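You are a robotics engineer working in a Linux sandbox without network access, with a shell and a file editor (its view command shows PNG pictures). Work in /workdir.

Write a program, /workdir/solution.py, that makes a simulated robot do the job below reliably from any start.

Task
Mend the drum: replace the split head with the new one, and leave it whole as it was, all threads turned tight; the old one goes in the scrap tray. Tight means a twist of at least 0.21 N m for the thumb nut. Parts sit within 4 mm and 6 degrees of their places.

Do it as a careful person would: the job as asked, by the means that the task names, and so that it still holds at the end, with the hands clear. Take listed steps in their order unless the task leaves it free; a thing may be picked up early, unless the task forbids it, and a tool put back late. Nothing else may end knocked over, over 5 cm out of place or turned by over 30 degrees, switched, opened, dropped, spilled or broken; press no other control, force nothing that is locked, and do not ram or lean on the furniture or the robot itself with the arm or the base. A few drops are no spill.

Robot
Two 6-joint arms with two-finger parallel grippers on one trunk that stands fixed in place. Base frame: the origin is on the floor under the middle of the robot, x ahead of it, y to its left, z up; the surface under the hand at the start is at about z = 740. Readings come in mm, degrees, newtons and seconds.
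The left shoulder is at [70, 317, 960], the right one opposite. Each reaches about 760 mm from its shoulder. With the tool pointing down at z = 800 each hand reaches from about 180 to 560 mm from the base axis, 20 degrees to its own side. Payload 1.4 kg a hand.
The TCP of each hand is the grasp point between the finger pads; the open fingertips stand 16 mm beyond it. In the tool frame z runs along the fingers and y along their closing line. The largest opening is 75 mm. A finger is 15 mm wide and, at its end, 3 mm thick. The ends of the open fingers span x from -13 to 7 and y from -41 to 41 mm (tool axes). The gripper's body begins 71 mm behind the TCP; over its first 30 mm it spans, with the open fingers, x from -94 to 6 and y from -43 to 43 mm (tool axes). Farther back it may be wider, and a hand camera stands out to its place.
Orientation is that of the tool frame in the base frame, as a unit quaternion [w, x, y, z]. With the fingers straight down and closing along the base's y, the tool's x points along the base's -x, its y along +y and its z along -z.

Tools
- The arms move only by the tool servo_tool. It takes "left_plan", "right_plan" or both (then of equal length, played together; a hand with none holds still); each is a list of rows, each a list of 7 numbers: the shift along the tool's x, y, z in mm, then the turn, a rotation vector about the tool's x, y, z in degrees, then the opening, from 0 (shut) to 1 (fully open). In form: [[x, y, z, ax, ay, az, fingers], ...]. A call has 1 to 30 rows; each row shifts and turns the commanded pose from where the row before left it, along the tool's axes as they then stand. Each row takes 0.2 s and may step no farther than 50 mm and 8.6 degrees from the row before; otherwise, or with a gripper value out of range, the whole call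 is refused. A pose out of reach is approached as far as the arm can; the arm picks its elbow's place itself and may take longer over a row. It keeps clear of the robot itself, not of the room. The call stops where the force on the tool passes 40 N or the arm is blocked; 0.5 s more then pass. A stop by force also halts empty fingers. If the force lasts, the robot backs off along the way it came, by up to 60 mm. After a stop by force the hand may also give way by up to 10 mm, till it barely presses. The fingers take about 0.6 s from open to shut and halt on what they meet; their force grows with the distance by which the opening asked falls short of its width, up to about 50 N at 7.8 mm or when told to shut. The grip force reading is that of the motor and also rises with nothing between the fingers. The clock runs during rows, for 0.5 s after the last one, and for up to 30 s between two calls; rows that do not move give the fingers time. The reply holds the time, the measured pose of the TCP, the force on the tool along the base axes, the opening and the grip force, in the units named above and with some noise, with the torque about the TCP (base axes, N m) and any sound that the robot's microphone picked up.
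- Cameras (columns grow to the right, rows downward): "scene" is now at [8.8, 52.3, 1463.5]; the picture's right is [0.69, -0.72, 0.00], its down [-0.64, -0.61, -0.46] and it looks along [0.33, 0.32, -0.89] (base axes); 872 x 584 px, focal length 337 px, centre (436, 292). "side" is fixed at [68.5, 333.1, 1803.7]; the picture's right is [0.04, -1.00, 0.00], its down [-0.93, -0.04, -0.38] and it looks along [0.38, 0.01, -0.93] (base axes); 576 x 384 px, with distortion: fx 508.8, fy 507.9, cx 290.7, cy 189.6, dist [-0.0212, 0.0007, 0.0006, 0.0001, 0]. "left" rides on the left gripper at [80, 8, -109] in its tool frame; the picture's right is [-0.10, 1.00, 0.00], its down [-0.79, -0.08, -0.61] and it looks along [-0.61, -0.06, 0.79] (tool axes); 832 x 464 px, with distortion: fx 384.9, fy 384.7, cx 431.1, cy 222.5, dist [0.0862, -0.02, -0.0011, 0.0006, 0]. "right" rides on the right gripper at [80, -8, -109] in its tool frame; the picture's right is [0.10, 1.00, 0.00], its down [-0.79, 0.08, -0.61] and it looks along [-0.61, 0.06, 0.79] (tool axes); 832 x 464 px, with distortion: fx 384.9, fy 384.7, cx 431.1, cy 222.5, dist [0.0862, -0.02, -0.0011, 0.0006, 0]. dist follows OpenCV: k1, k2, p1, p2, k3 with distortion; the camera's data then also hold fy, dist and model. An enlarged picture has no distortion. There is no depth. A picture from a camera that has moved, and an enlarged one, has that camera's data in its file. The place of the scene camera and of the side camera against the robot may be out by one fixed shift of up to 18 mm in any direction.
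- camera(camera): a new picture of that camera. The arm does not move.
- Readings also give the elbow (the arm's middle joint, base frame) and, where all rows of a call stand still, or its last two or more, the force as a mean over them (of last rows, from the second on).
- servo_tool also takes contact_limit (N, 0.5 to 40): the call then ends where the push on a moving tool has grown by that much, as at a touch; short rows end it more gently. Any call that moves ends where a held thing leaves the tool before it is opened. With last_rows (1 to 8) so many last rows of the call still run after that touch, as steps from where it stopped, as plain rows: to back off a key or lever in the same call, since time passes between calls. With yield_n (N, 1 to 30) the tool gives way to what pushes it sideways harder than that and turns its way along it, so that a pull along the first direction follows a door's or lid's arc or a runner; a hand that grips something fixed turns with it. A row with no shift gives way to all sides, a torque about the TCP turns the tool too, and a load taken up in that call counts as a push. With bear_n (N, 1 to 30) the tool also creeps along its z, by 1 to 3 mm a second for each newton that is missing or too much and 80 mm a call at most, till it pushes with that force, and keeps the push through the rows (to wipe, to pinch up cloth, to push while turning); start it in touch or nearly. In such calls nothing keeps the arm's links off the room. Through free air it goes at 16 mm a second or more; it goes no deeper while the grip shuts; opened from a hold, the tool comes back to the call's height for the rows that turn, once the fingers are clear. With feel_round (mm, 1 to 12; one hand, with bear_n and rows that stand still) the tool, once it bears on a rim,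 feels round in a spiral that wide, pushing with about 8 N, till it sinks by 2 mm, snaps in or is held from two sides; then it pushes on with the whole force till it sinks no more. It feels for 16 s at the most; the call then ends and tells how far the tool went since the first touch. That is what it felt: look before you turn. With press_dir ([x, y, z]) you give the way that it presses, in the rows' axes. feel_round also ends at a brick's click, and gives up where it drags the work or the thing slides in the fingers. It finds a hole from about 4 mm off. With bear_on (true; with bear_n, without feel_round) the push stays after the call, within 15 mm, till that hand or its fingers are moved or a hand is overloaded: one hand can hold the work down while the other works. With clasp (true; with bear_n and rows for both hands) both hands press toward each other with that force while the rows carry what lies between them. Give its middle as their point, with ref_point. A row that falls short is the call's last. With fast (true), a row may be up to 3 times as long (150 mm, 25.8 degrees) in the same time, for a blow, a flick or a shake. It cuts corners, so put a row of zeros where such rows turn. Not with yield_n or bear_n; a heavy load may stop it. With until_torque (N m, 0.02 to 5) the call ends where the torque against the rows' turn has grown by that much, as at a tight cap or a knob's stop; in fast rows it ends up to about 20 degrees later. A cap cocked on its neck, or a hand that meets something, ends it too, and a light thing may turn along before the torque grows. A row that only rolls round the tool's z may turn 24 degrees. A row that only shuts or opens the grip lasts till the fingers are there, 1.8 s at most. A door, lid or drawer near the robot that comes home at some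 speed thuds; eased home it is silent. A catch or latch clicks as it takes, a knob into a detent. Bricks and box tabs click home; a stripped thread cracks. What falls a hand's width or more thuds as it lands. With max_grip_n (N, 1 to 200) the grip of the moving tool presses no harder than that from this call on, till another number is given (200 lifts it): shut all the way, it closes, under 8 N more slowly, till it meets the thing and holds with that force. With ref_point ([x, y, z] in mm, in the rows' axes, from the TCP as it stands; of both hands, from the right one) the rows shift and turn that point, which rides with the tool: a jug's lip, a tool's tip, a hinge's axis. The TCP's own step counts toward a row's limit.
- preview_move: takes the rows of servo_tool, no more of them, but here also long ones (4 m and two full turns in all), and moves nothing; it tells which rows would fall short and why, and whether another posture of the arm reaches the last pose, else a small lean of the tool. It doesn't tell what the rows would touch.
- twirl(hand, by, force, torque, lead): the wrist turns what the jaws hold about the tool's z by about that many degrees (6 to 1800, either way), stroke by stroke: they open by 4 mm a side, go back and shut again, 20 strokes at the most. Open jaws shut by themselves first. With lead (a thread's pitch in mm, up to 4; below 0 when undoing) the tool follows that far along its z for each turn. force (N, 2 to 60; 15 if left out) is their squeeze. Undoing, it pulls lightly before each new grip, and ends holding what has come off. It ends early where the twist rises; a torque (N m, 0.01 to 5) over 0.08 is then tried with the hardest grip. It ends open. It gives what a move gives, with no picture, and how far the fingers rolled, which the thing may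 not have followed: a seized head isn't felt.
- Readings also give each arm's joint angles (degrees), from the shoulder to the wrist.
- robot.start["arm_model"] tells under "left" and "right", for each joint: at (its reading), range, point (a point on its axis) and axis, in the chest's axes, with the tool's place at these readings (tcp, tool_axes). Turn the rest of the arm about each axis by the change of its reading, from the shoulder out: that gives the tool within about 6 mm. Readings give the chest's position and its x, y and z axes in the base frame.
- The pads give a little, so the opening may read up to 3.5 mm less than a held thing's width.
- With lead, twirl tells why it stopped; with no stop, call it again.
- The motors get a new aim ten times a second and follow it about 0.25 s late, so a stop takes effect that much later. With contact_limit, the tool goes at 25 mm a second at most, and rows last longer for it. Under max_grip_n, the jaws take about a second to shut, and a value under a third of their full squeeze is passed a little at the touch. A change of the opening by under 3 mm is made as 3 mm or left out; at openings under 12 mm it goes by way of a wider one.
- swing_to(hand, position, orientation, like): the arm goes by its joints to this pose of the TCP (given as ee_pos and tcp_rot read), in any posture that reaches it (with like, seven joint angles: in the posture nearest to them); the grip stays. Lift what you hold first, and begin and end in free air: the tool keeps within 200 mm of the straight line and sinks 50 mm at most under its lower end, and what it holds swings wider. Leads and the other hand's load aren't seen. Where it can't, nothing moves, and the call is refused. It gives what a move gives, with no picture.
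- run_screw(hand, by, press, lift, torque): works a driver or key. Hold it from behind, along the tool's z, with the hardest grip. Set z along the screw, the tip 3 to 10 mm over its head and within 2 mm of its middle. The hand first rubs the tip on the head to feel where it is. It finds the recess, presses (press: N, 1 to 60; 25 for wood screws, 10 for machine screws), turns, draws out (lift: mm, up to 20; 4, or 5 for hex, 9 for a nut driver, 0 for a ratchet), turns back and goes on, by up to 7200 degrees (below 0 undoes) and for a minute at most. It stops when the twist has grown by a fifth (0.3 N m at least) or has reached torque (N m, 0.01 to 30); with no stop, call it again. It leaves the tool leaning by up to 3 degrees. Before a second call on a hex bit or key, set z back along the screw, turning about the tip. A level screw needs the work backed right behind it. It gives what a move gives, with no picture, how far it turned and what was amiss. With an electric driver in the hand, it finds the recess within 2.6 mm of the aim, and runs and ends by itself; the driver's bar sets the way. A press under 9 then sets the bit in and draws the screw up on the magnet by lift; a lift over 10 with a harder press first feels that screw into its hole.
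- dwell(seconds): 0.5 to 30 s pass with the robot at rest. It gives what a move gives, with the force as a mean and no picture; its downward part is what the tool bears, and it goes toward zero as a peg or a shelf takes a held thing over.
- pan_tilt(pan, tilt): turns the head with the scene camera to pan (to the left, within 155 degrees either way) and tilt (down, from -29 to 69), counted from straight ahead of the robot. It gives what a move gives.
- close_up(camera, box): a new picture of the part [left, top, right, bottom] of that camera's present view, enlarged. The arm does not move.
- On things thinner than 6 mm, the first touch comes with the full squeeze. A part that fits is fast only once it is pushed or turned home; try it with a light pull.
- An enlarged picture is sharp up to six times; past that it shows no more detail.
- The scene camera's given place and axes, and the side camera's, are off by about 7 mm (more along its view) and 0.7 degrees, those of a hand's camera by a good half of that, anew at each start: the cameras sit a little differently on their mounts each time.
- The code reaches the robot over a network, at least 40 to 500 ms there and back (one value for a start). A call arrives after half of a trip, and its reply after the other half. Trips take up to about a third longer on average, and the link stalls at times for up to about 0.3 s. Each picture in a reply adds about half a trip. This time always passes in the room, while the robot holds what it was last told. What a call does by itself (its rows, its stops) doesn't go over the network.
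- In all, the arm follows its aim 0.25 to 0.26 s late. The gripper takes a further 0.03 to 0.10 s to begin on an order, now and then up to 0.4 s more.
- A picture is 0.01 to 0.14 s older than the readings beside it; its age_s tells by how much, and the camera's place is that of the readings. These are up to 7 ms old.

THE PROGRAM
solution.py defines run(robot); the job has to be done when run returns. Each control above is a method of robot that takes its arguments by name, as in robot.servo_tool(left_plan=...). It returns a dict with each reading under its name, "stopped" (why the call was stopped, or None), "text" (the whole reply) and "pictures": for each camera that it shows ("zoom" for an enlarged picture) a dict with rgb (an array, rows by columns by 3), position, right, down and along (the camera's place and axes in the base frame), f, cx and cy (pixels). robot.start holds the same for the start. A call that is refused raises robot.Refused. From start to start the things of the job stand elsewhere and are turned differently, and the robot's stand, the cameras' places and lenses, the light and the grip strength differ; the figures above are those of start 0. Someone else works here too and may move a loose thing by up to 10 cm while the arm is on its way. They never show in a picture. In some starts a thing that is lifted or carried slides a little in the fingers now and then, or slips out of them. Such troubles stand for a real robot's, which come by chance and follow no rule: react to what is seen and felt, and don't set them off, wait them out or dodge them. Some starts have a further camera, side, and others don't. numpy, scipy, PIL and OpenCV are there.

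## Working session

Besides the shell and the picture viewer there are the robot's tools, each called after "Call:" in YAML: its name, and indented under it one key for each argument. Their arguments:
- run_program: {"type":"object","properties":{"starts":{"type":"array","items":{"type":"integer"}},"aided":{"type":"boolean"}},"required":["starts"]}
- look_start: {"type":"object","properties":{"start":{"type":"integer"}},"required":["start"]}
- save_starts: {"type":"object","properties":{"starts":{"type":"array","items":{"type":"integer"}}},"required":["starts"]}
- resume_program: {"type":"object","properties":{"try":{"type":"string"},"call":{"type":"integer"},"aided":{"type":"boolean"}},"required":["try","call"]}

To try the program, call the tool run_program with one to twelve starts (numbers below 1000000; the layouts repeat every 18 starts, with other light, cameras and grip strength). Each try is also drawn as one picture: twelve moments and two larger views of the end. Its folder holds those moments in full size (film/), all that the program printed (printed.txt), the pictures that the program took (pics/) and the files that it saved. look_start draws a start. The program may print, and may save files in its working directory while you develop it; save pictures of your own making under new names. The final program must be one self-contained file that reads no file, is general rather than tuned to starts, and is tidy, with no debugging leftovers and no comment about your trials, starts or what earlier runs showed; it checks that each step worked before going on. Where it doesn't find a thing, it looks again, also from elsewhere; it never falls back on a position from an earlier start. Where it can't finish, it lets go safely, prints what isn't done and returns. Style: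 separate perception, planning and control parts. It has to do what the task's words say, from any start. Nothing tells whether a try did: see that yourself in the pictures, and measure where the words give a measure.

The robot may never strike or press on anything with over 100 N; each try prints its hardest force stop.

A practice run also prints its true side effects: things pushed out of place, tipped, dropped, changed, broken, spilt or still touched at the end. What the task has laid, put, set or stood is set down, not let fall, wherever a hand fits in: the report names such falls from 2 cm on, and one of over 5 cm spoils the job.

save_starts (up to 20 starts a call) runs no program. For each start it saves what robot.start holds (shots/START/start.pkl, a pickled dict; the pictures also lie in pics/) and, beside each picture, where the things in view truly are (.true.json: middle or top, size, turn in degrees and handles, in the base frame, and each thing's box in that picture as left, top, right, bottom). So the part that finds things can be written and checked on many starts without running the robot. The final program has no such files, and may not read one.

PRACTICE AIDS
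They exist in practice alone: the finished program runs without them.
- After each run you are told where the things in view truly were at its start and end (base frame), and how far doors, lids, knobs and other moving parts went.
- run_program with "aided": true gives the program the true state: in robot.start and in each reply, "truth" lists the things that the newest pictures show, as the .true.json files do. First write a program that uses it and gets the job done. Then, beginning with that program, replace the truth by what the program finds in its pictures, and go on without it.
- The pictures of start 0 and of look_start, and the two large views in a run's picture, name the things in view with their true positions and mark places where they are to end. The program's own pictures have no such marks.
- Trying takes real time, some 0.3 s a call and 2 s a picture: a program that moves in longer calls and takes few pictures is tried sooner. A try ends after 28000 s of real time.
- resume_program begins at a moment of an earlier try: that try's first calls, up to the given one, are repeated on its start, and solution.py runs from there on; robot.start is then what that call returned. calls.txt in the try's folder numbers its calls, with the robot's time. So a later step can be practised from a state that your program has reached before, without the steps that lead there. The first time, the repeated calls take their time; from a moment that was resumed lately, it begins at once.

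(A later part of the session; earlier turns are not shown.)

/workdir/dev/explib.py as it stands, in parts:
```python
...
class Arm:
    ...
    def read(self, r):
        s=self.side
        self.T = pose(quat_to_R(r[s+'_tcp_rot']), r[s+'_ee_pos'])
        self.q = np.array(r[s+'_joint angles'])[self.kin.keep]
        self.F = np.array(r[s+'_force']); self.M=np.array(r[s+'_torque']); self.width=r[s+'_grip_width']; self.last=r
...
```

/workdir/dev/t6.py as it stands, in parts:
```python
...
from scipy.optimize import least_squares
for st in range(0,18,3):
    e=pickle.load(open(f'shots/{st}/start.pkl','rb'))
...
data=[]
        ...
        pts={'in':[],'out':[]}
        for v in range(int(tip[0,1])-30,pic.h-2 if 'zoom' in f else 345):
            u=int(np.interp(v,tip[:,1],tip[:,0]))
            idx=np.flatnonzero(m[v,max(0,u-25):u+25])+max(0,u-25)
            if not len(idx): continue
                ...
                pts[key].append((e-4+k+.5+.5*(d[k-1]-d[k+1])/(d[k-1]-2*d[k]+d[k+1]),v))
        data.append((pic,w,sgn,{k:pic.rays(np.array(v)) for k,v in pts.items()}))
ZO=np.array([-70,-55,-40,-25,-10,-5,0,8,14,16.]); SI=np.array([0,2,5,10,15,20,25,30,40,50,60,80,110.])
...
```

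View /workdir/view/a.png

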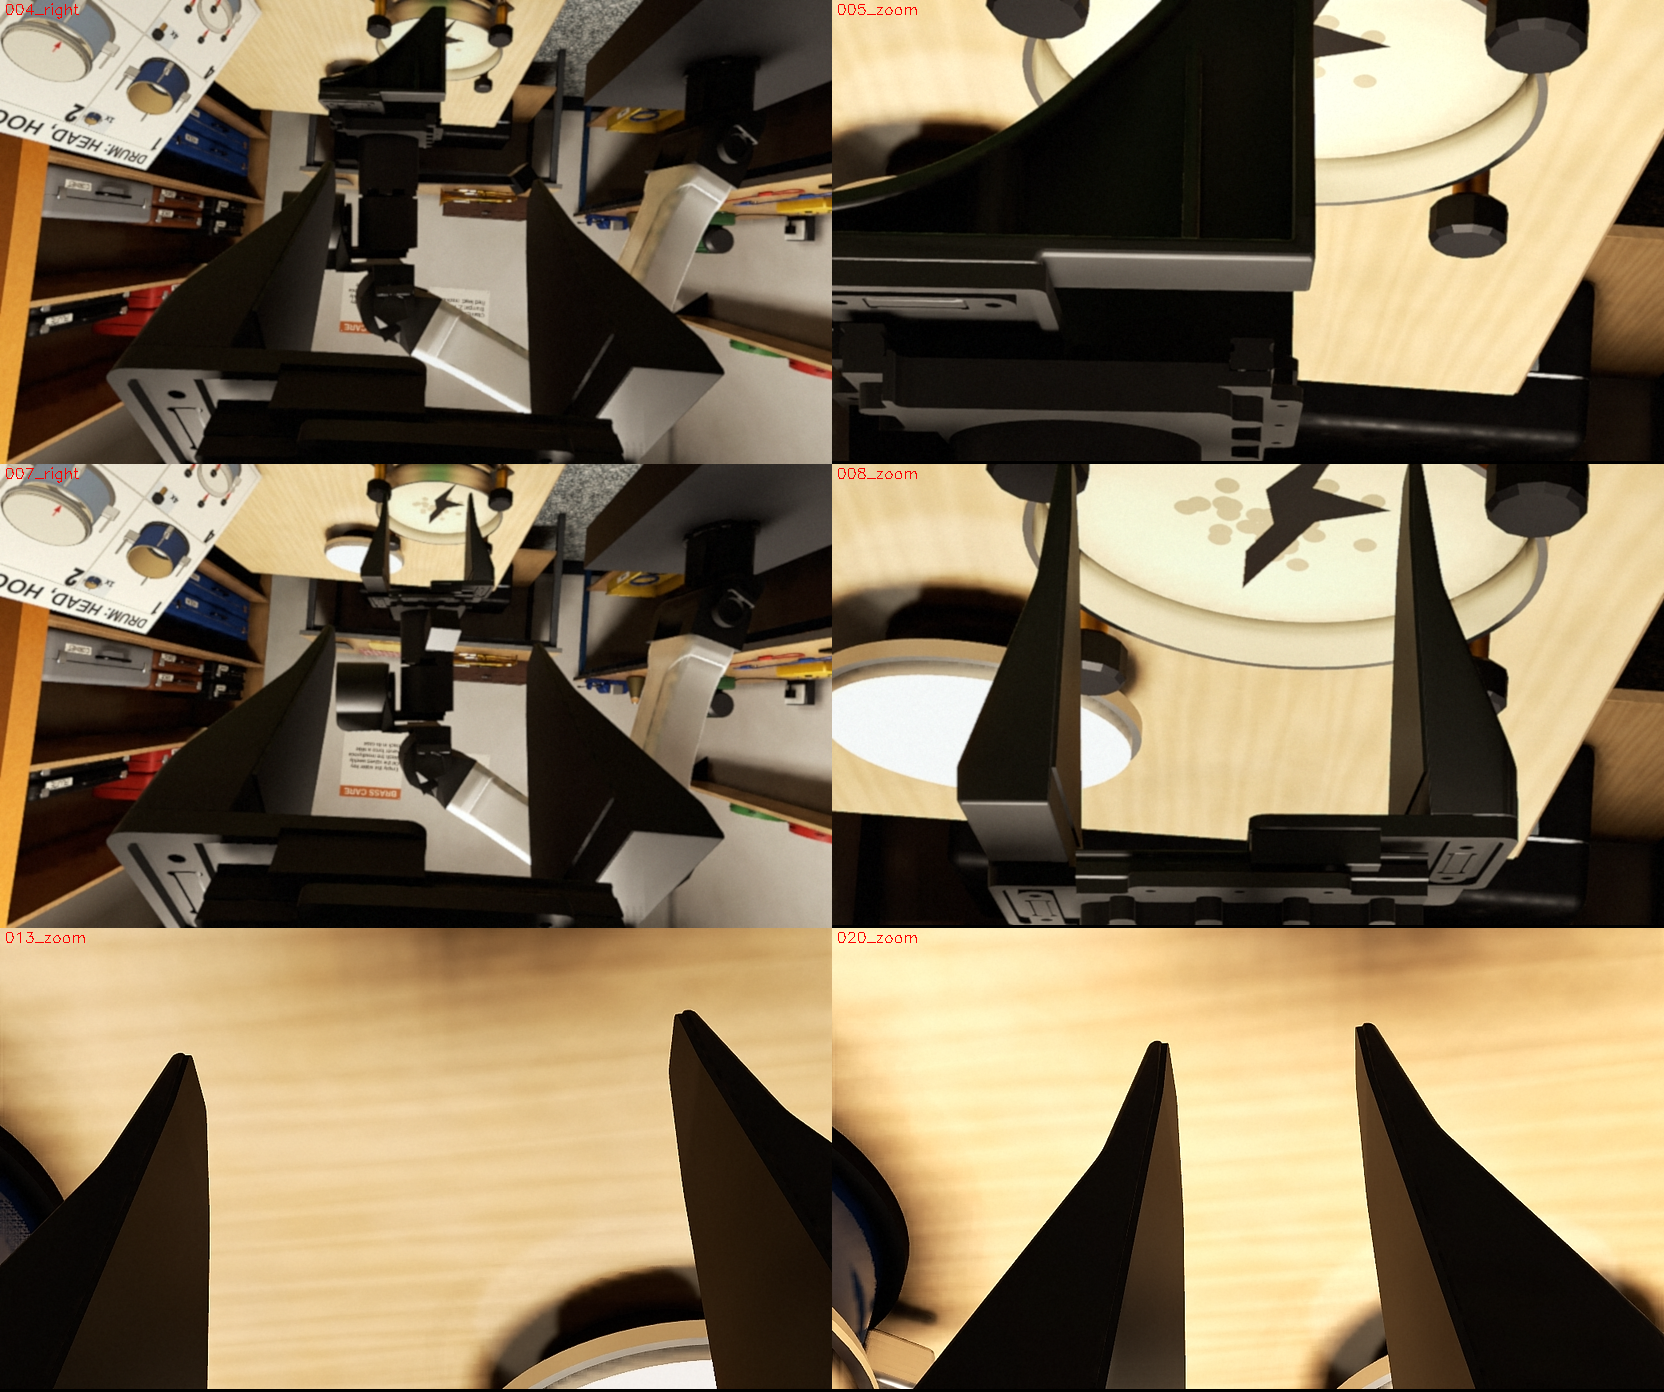

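```bash
cd /workdir; python3 - <<'EOF'
s=open('dev/t6.py').read()
s=s.replace("for st in range(0,18,3):","for st in []:")
s=s.replace("u=int(np.interp(v,tip[:,1],tip[:,0]))","u=int(np.interp(v,tip[:,1],tip[:,0])); sc=pic.f[0]/385")
s=s.replace("max(0,u-25):u+25])+max(0,u-25)","max(0,u-int(22*sc)):u+int(22*sc)])+max(0,u-int(22*sc))").replace("int(tip[0,1])-30","int(tip[0,1])-50")
s=s.replace("        data.append((pic,w,sgn","        print(sgn,tip.ravel(),{k:len(v) for k,v in pts.items()})\n        if min(map(len,pts.values()))>5: data.append((pic,w,sgn")
open('dev/t6.py','w').write(s)
EOF
python3 dev/t6.py
```

```text
runs/005_start0/pics/013_zoom.png 74.9 [914.1 914.1] [384.7 218.3]
-1 [141.36 127.7  -22.87 549.51] {'in': 334, 'out': 128}
1 [621.13  85.03 793.97 499.38] {'in': 279, 'out': 122}
runs/005_start0/pics/016_zoom.png 49.9 [914.1 914.1] [384.7 218.3]
-1 [217.36 121.27 104.43 542.14] {'in': 341, 'out': 212}
1 [541.03  92.68 655.2  508.48] {'in': 297, 'out': 210}
runs/005_start0/pics/020_zoom.png 28.9 [914.1 914.1] [384.7 218.3]
-1 [282.2  115.82 213.62 535.81] {'in': 346, 'out': 342}
1 [474.87  98.78 541.4  515.73] {'in': 280, 'out': 275}
runs/005_start0/pics/023_zoom.png 0.0 [914.1 914.1] [384.7 218.3]
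runs/005_start0/pics/028_left.png 74.5 [384.9 384.7] [431.1 222.5]
-1 [327.94 183.33 255.42 363.2 ] {'in': 162, 'out': 79}
1 [529.91 165.74 604.55 342.11] {'in': 50, 'out': 148}
runs/005_start0/pics/031_left.png 28.5 [384.9 384.7] [431.1 222.5]
-1 [387.71 178.83 357.69 356.92] {'in': 167, 'out': 159}
1 [468.04 171.84 495.76 348.53] {'in': 34, 'out': 67}
runs/005_start0/pics/034_left.png 0.0 [384.9 384.7] [431.1 222.5]
[-7.3   0.34  5.39  0.4  -0.28 -0.33] [  77.68    0.72 -106.13  -27.77  -31.15   91.75] [  80.51    8.33 -110.2   -28.4   -31.22   91.9 ]
[[-70.   -55.   -40.   -25.   -10.    -5.     0.     8.    14.    16.  ]
 [ 16.09  24.1   19.78  13.42   7.36   6.56   5.69   4.32   3.32   2.84]] 0.05300194186522922
```

View /workdir/view/a.png

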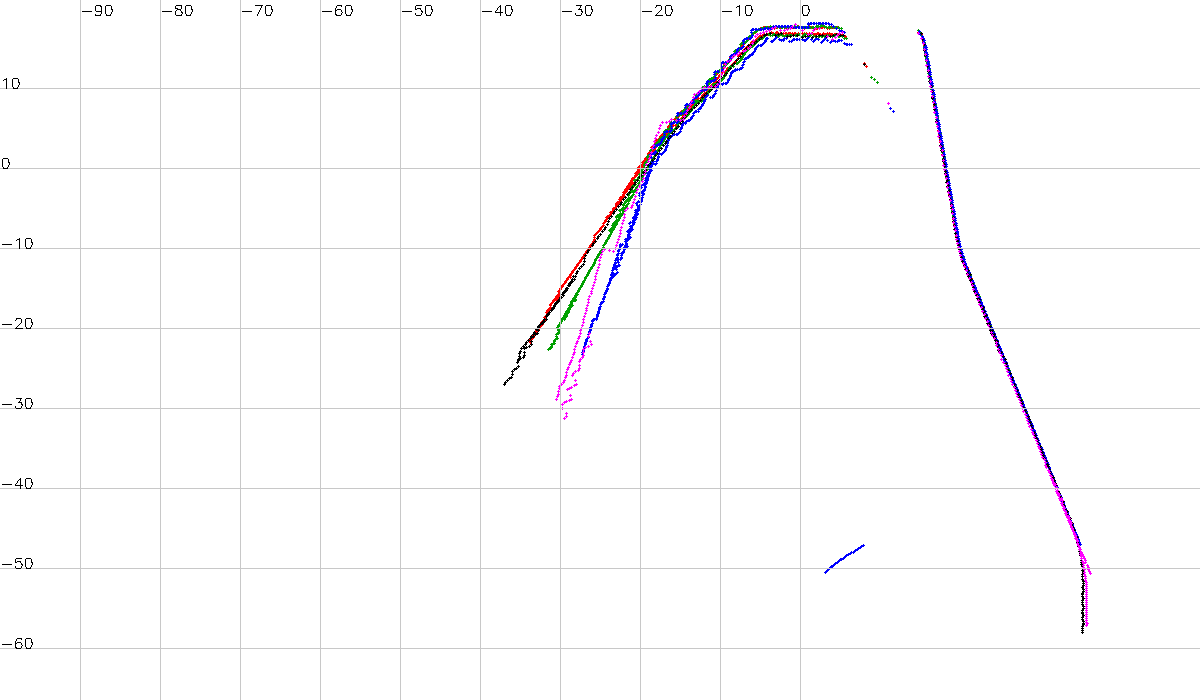

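```bash
cd /workdir; mkdir -p src; cat > src/00_geometry.py <<'EOF'
import cv2
import numpy as np
from scipy.spatial.transform import Rotation

# ======================================================================================
# Geometry (mm and degrees; poses are 4 x 4 matrices)
# ======================================================================================

UP = np.array([0.0, 0.0, 1.0])


def unit(v):
    v = np.asarray(v, float)
    return v / np.linalg.norm(v)


def rotvec(v):
    return cv2.Rodrigues(np.radians(np.asarray(v, float)))[0]


def logrot(R):
    return Rotation.from_matrix(R).as_rotvec(degrees=True)


def ortho(R):
    u, _, vt = np.linalg.svd(R)
    return u @ vt


def pose(R, p):
    T = np.eye(4)
    T[:3, :3], T[:3, 3] = R, p
    return T


def shift(x=0.0, y=0.0, z=0.0):
    return pose(np.eye(3), (x, y, z))


def turn(x=0.0, y=0.0, z=0.0):
    return pose(rotvec((x, y, z)), 0)


def upright(x, y, z, yaw=0.0):
    return pose(rotvec((0, 0, yaw)), (x, y, z))


def inv(T):
    return pose(T[:3, :3].T, -T[:3, :3].T @ T[:3, 3])


def apply(T, P):
    return np.asarray(P, float) @ T[:3, :3].T + T[:3, 3]


def twist(x):
    return pose(rotvec(x[3:6]), x[:3])


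def untwist(T):
    return np.r_[T[:3, 3], logrot(T[:3, :3])]


def between(A, B, share):
    return A @ twist(share * untwist(inv(A) @ B))


def heading(v):
    return np.degrees(np.arctan2(v[1], v[0]))


def direction(yaw):
    return np.array([np.cos(np.radians(yaw)), np.sin(np.radians(yaw)), 0.0])


def wrap(angle, period=360.0):
    return (angle + period / 2) % period - period / 2


def tilt_of(T):
    return np.degrees(np.arccos(np.clip(T[2, 2], -1, 1)))


def flat_distance(a, b):
    return float(np.hypot(a[0] - b[0], a[1] - b[1]))


def tool_turn(azimuth, lean=0.0, roll=0.0):
    """Fingers down with the camera on the side away from azimuth; lean tips the fingers toward azimuth."""
    return turn(z=azimuth) @ turn(y=-lean) @ turn(y=180) @ turn(z=roll)


def axis_rot(axis, angle):
    """Rotation matrices about a coordinate axis for an array of angles in radians."""
    angle = np.asarray(angle, float)
    R = np.zeros(angle.shape + (3, 3))
    i, j = (axis + 1) % 3, (axis + 2) % 3
    R[..., axis, axis] = 1
    R[..., i, i] = R[..., j, j] = np.cos(angle)
    R[..., j, i] = np.sin(angle)
    R[..., i, j] = -np.sin(angle)
    return R


class Kinematics:
    """Closed-form kinematics of one arm: a turntable, three parallel joints and a two-joint wrist.
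    Joint values count from the posture with the upper arm upright and the hand pointing straight ahead."""

    ZERO = np.array([0, 0, 90, 0, 90, 0.0])

    def __init__(self, start, side):
        model = start["arm_model"][side]
        moving = [i for i, (lo, hi) in enumerate(model["range"]) if hi > lo]
        chest = np.array(start["chest position"])
        T, points, axes = np.eye(4), [], []
        for i, zero in zip(moving, self.ZERO):
            point, axis = np.array(model["point"][i]) + chest, unit(model["axis"][i])
            points.append(apply(T, point))
            axes.append(T[:3, :3] @ axis)
            R = rotvec(axis * (zero - model["at"][i]))
            T = T @ pose(R, point - R @ point)
        tcp = apply(T, np.array(model["tcp"]) + chest)
        sign = np.sign([axes[i][k] for i, k in enumerate((2, 1, 1, 1, 2, 0))])
        ends = (np.array(model["range"])[moving] - self.ZERO[:, None]) * sign[:, None]
        self.lo, self.hi = ends.min(1), ends.max(1)
        plane = np.array([1.0, 0, 1])
        wrist = np.array([points[4][0], points[0][1], points[3][2]])
        self.base = np.array([points[0][0], points[0][1], points[1][2]])
        self.links = [(b - a) * plane for a, b in zip([self.base, *points[1:4]], [*points[1:4], wrist])]
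        self.tool = pose(rotvec((0, 90, 0)), (tcp - wrist) * plane)

    def frames(self, q):
        """Shoulder, elbow, first wrist joint and wrist centre, and the tool's pose, for rows of joint values."""
        a = np.radians(q)
        table = axis_rot(2, a[..., 0])
        points, p = [], self.base
        for i, link in enumerate(self.links):
            R = table @ axis_rot(1, a[..., 1:i + 1].sum(-1))
            p = p + R @ link
            points.append(p)
        T = np.zeros(a.shape[:-1] + (4, 4))
        T[..., :3, :3], T[..., :3, 3], T[..., 3, 3] = R @ axis_rot(2, a[..., 4]) @ axis_rot(0, a[..., 5]), p, 1
        return points, T @ self.tool

    def forward(self, q):
        return self.frames(q)[1]

    def inverse(self, T):
        """Elbow-up joint values for tool poses; not a number where the wrist is out of reach."""
        W = T @ inv(self.tool)
        p = W[..., :3, 3] - self.base
        q0 = np.arctan2(p[..., 1], p[..., 0])
        R = axis_rot(2, -q0) @ W[..., :3, :3]
        pitch = np.arctan2(-R[..., 2, 0], R[..., 0, 0])
        q4 = np.arcsin(np.clip(R[..., 1, 0], -1, 1))
        q5 = np.arctan2(-R[..., 1, 2], R[..., 1, 1])
        shoulder, upper, fore, hand = (complex(link[0], -link[2]) for link in self.links)
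        goal = np.hypot(p[..., 0], p[..., 1]) - 1j * p[..., 2] - shoulder - hand * np.exp(1j * pitch)
        cos = (np.abs(goal) ** 2 - abs(upper) ** 2 - abs(fore) ** 2) / (2 * abs(upper) * abs(fore))
        bend = np.arccos(np.where(np.abs(cos) <= 1, cos, np.nan))
        q2 = bend - np.angle(fore / upper)
        q1 = np.angle(goal / upper) - np.angle(abs(upper) + abs(fore) * np.exp(1j * bend))
        return wrap(np.degrees(np.stack([q0, q1, q2, pitch - q1 - q2, q4, q5], -1)))

    def margin(self, q):
        """Degrees to the nearest joint limit or to the stretched elbow; negative if out of reach."""
        room = np.minimum(np.minimum(q - self.lo, self.hi - q).min(-1), q[..., 2] + 62)
        return np.where(np.isnan(room), -90.0, room)
EOF
cat > dev/t7.py <<'EOF'
exec(open('src/00_geometry.py').read())
import pickle
np.set_printoptions(precision=2, suppress=True, linewidth=200)
d=pickle.load(open('shots/0/start.pkl','rb'))
for s in ('left','right'):
    k=Kinematics(d,s); print(k.base,k.links,k.tool[:3,3],k.lo,k.hi)
    for st in (0,3,7):
        e=pickle.load(open(f'shots/{st}/start.pkl','rb'))
        T=pose(Rotation.from_quat(e[s+'_tcp_rot'],scalar_first=True).as_matrix(),e[s+'_ee_pos'])
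        q=k.inverse(T); print(q+k.ZERO,e[s+'_joint angles'],np.abs(k.forward(q)-T).max())
EOF
python3 dev/t7.py
```

```text
[ 59.8 300.1 959.9] [array([19.96, -0.  ,  0.  ]), array([ -0.  ,   0.  , 263.95]), array([245.02,   0.  ,  60.1 ]), array([74.06, -0.  ,  0.  ])] [166.24   0.   -43.91] [-173.  -88.  -88.  -88.  -88. -118.] [148. 118.  85.  88.  88. 118.]
[58.95  1.23 98.31 80.46 90.67 58.61] [-59.0, 1.1, 0.0, 98.4, 80.4, 90.7, -58.7] 1.7053025658242404e-13
[-29.89  13.38  88.95  77.55  89.55 -29.55] [29.9, 13.3, 0.0, 89.0, 77.5, 89.6, 29.6] 3.410605131648481e-13
[31.22  5.24 90.22 83.93 90.57 30.99] [-31.2, 5.2, 0.0, 90.2, 84.0, 90.6, -31.0] 1.1368683772161603e-13
[  59.8 -299.9  959.9] [array([20.01,  0.  ,  0.  ]), array([ -0.05,  -0.  , 264.02]), array([245.02,   0.  ,  59.93]), array([73.95, -0.  ,  0.  ])] [166.34  -0.   -43.98] [-148.  -88.  -88.  -88.  -88. -118.] [173. 118.  85.  88.  88. 118.]
[49.68 28.42 68.2  83.1  90.38 49.34] [49.8, 28.5, 0.0, 68.1, 83.2, 89.7, 49.5] 2.2737367544323206e-13
[28.27 11.28 86.07 82.58 90.36 28.04] [28.3, 11.2, 0.0, 86.2, 82.6, 89.7, 28.1] 1.1368683772161603e-13
[28.36 11.86 80.56 87.46 90.46 28.02] [28.4, 11.8, 0.0, 80.7, 87.4, 89.6, 28.0] 5.684341886080802e-14
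```

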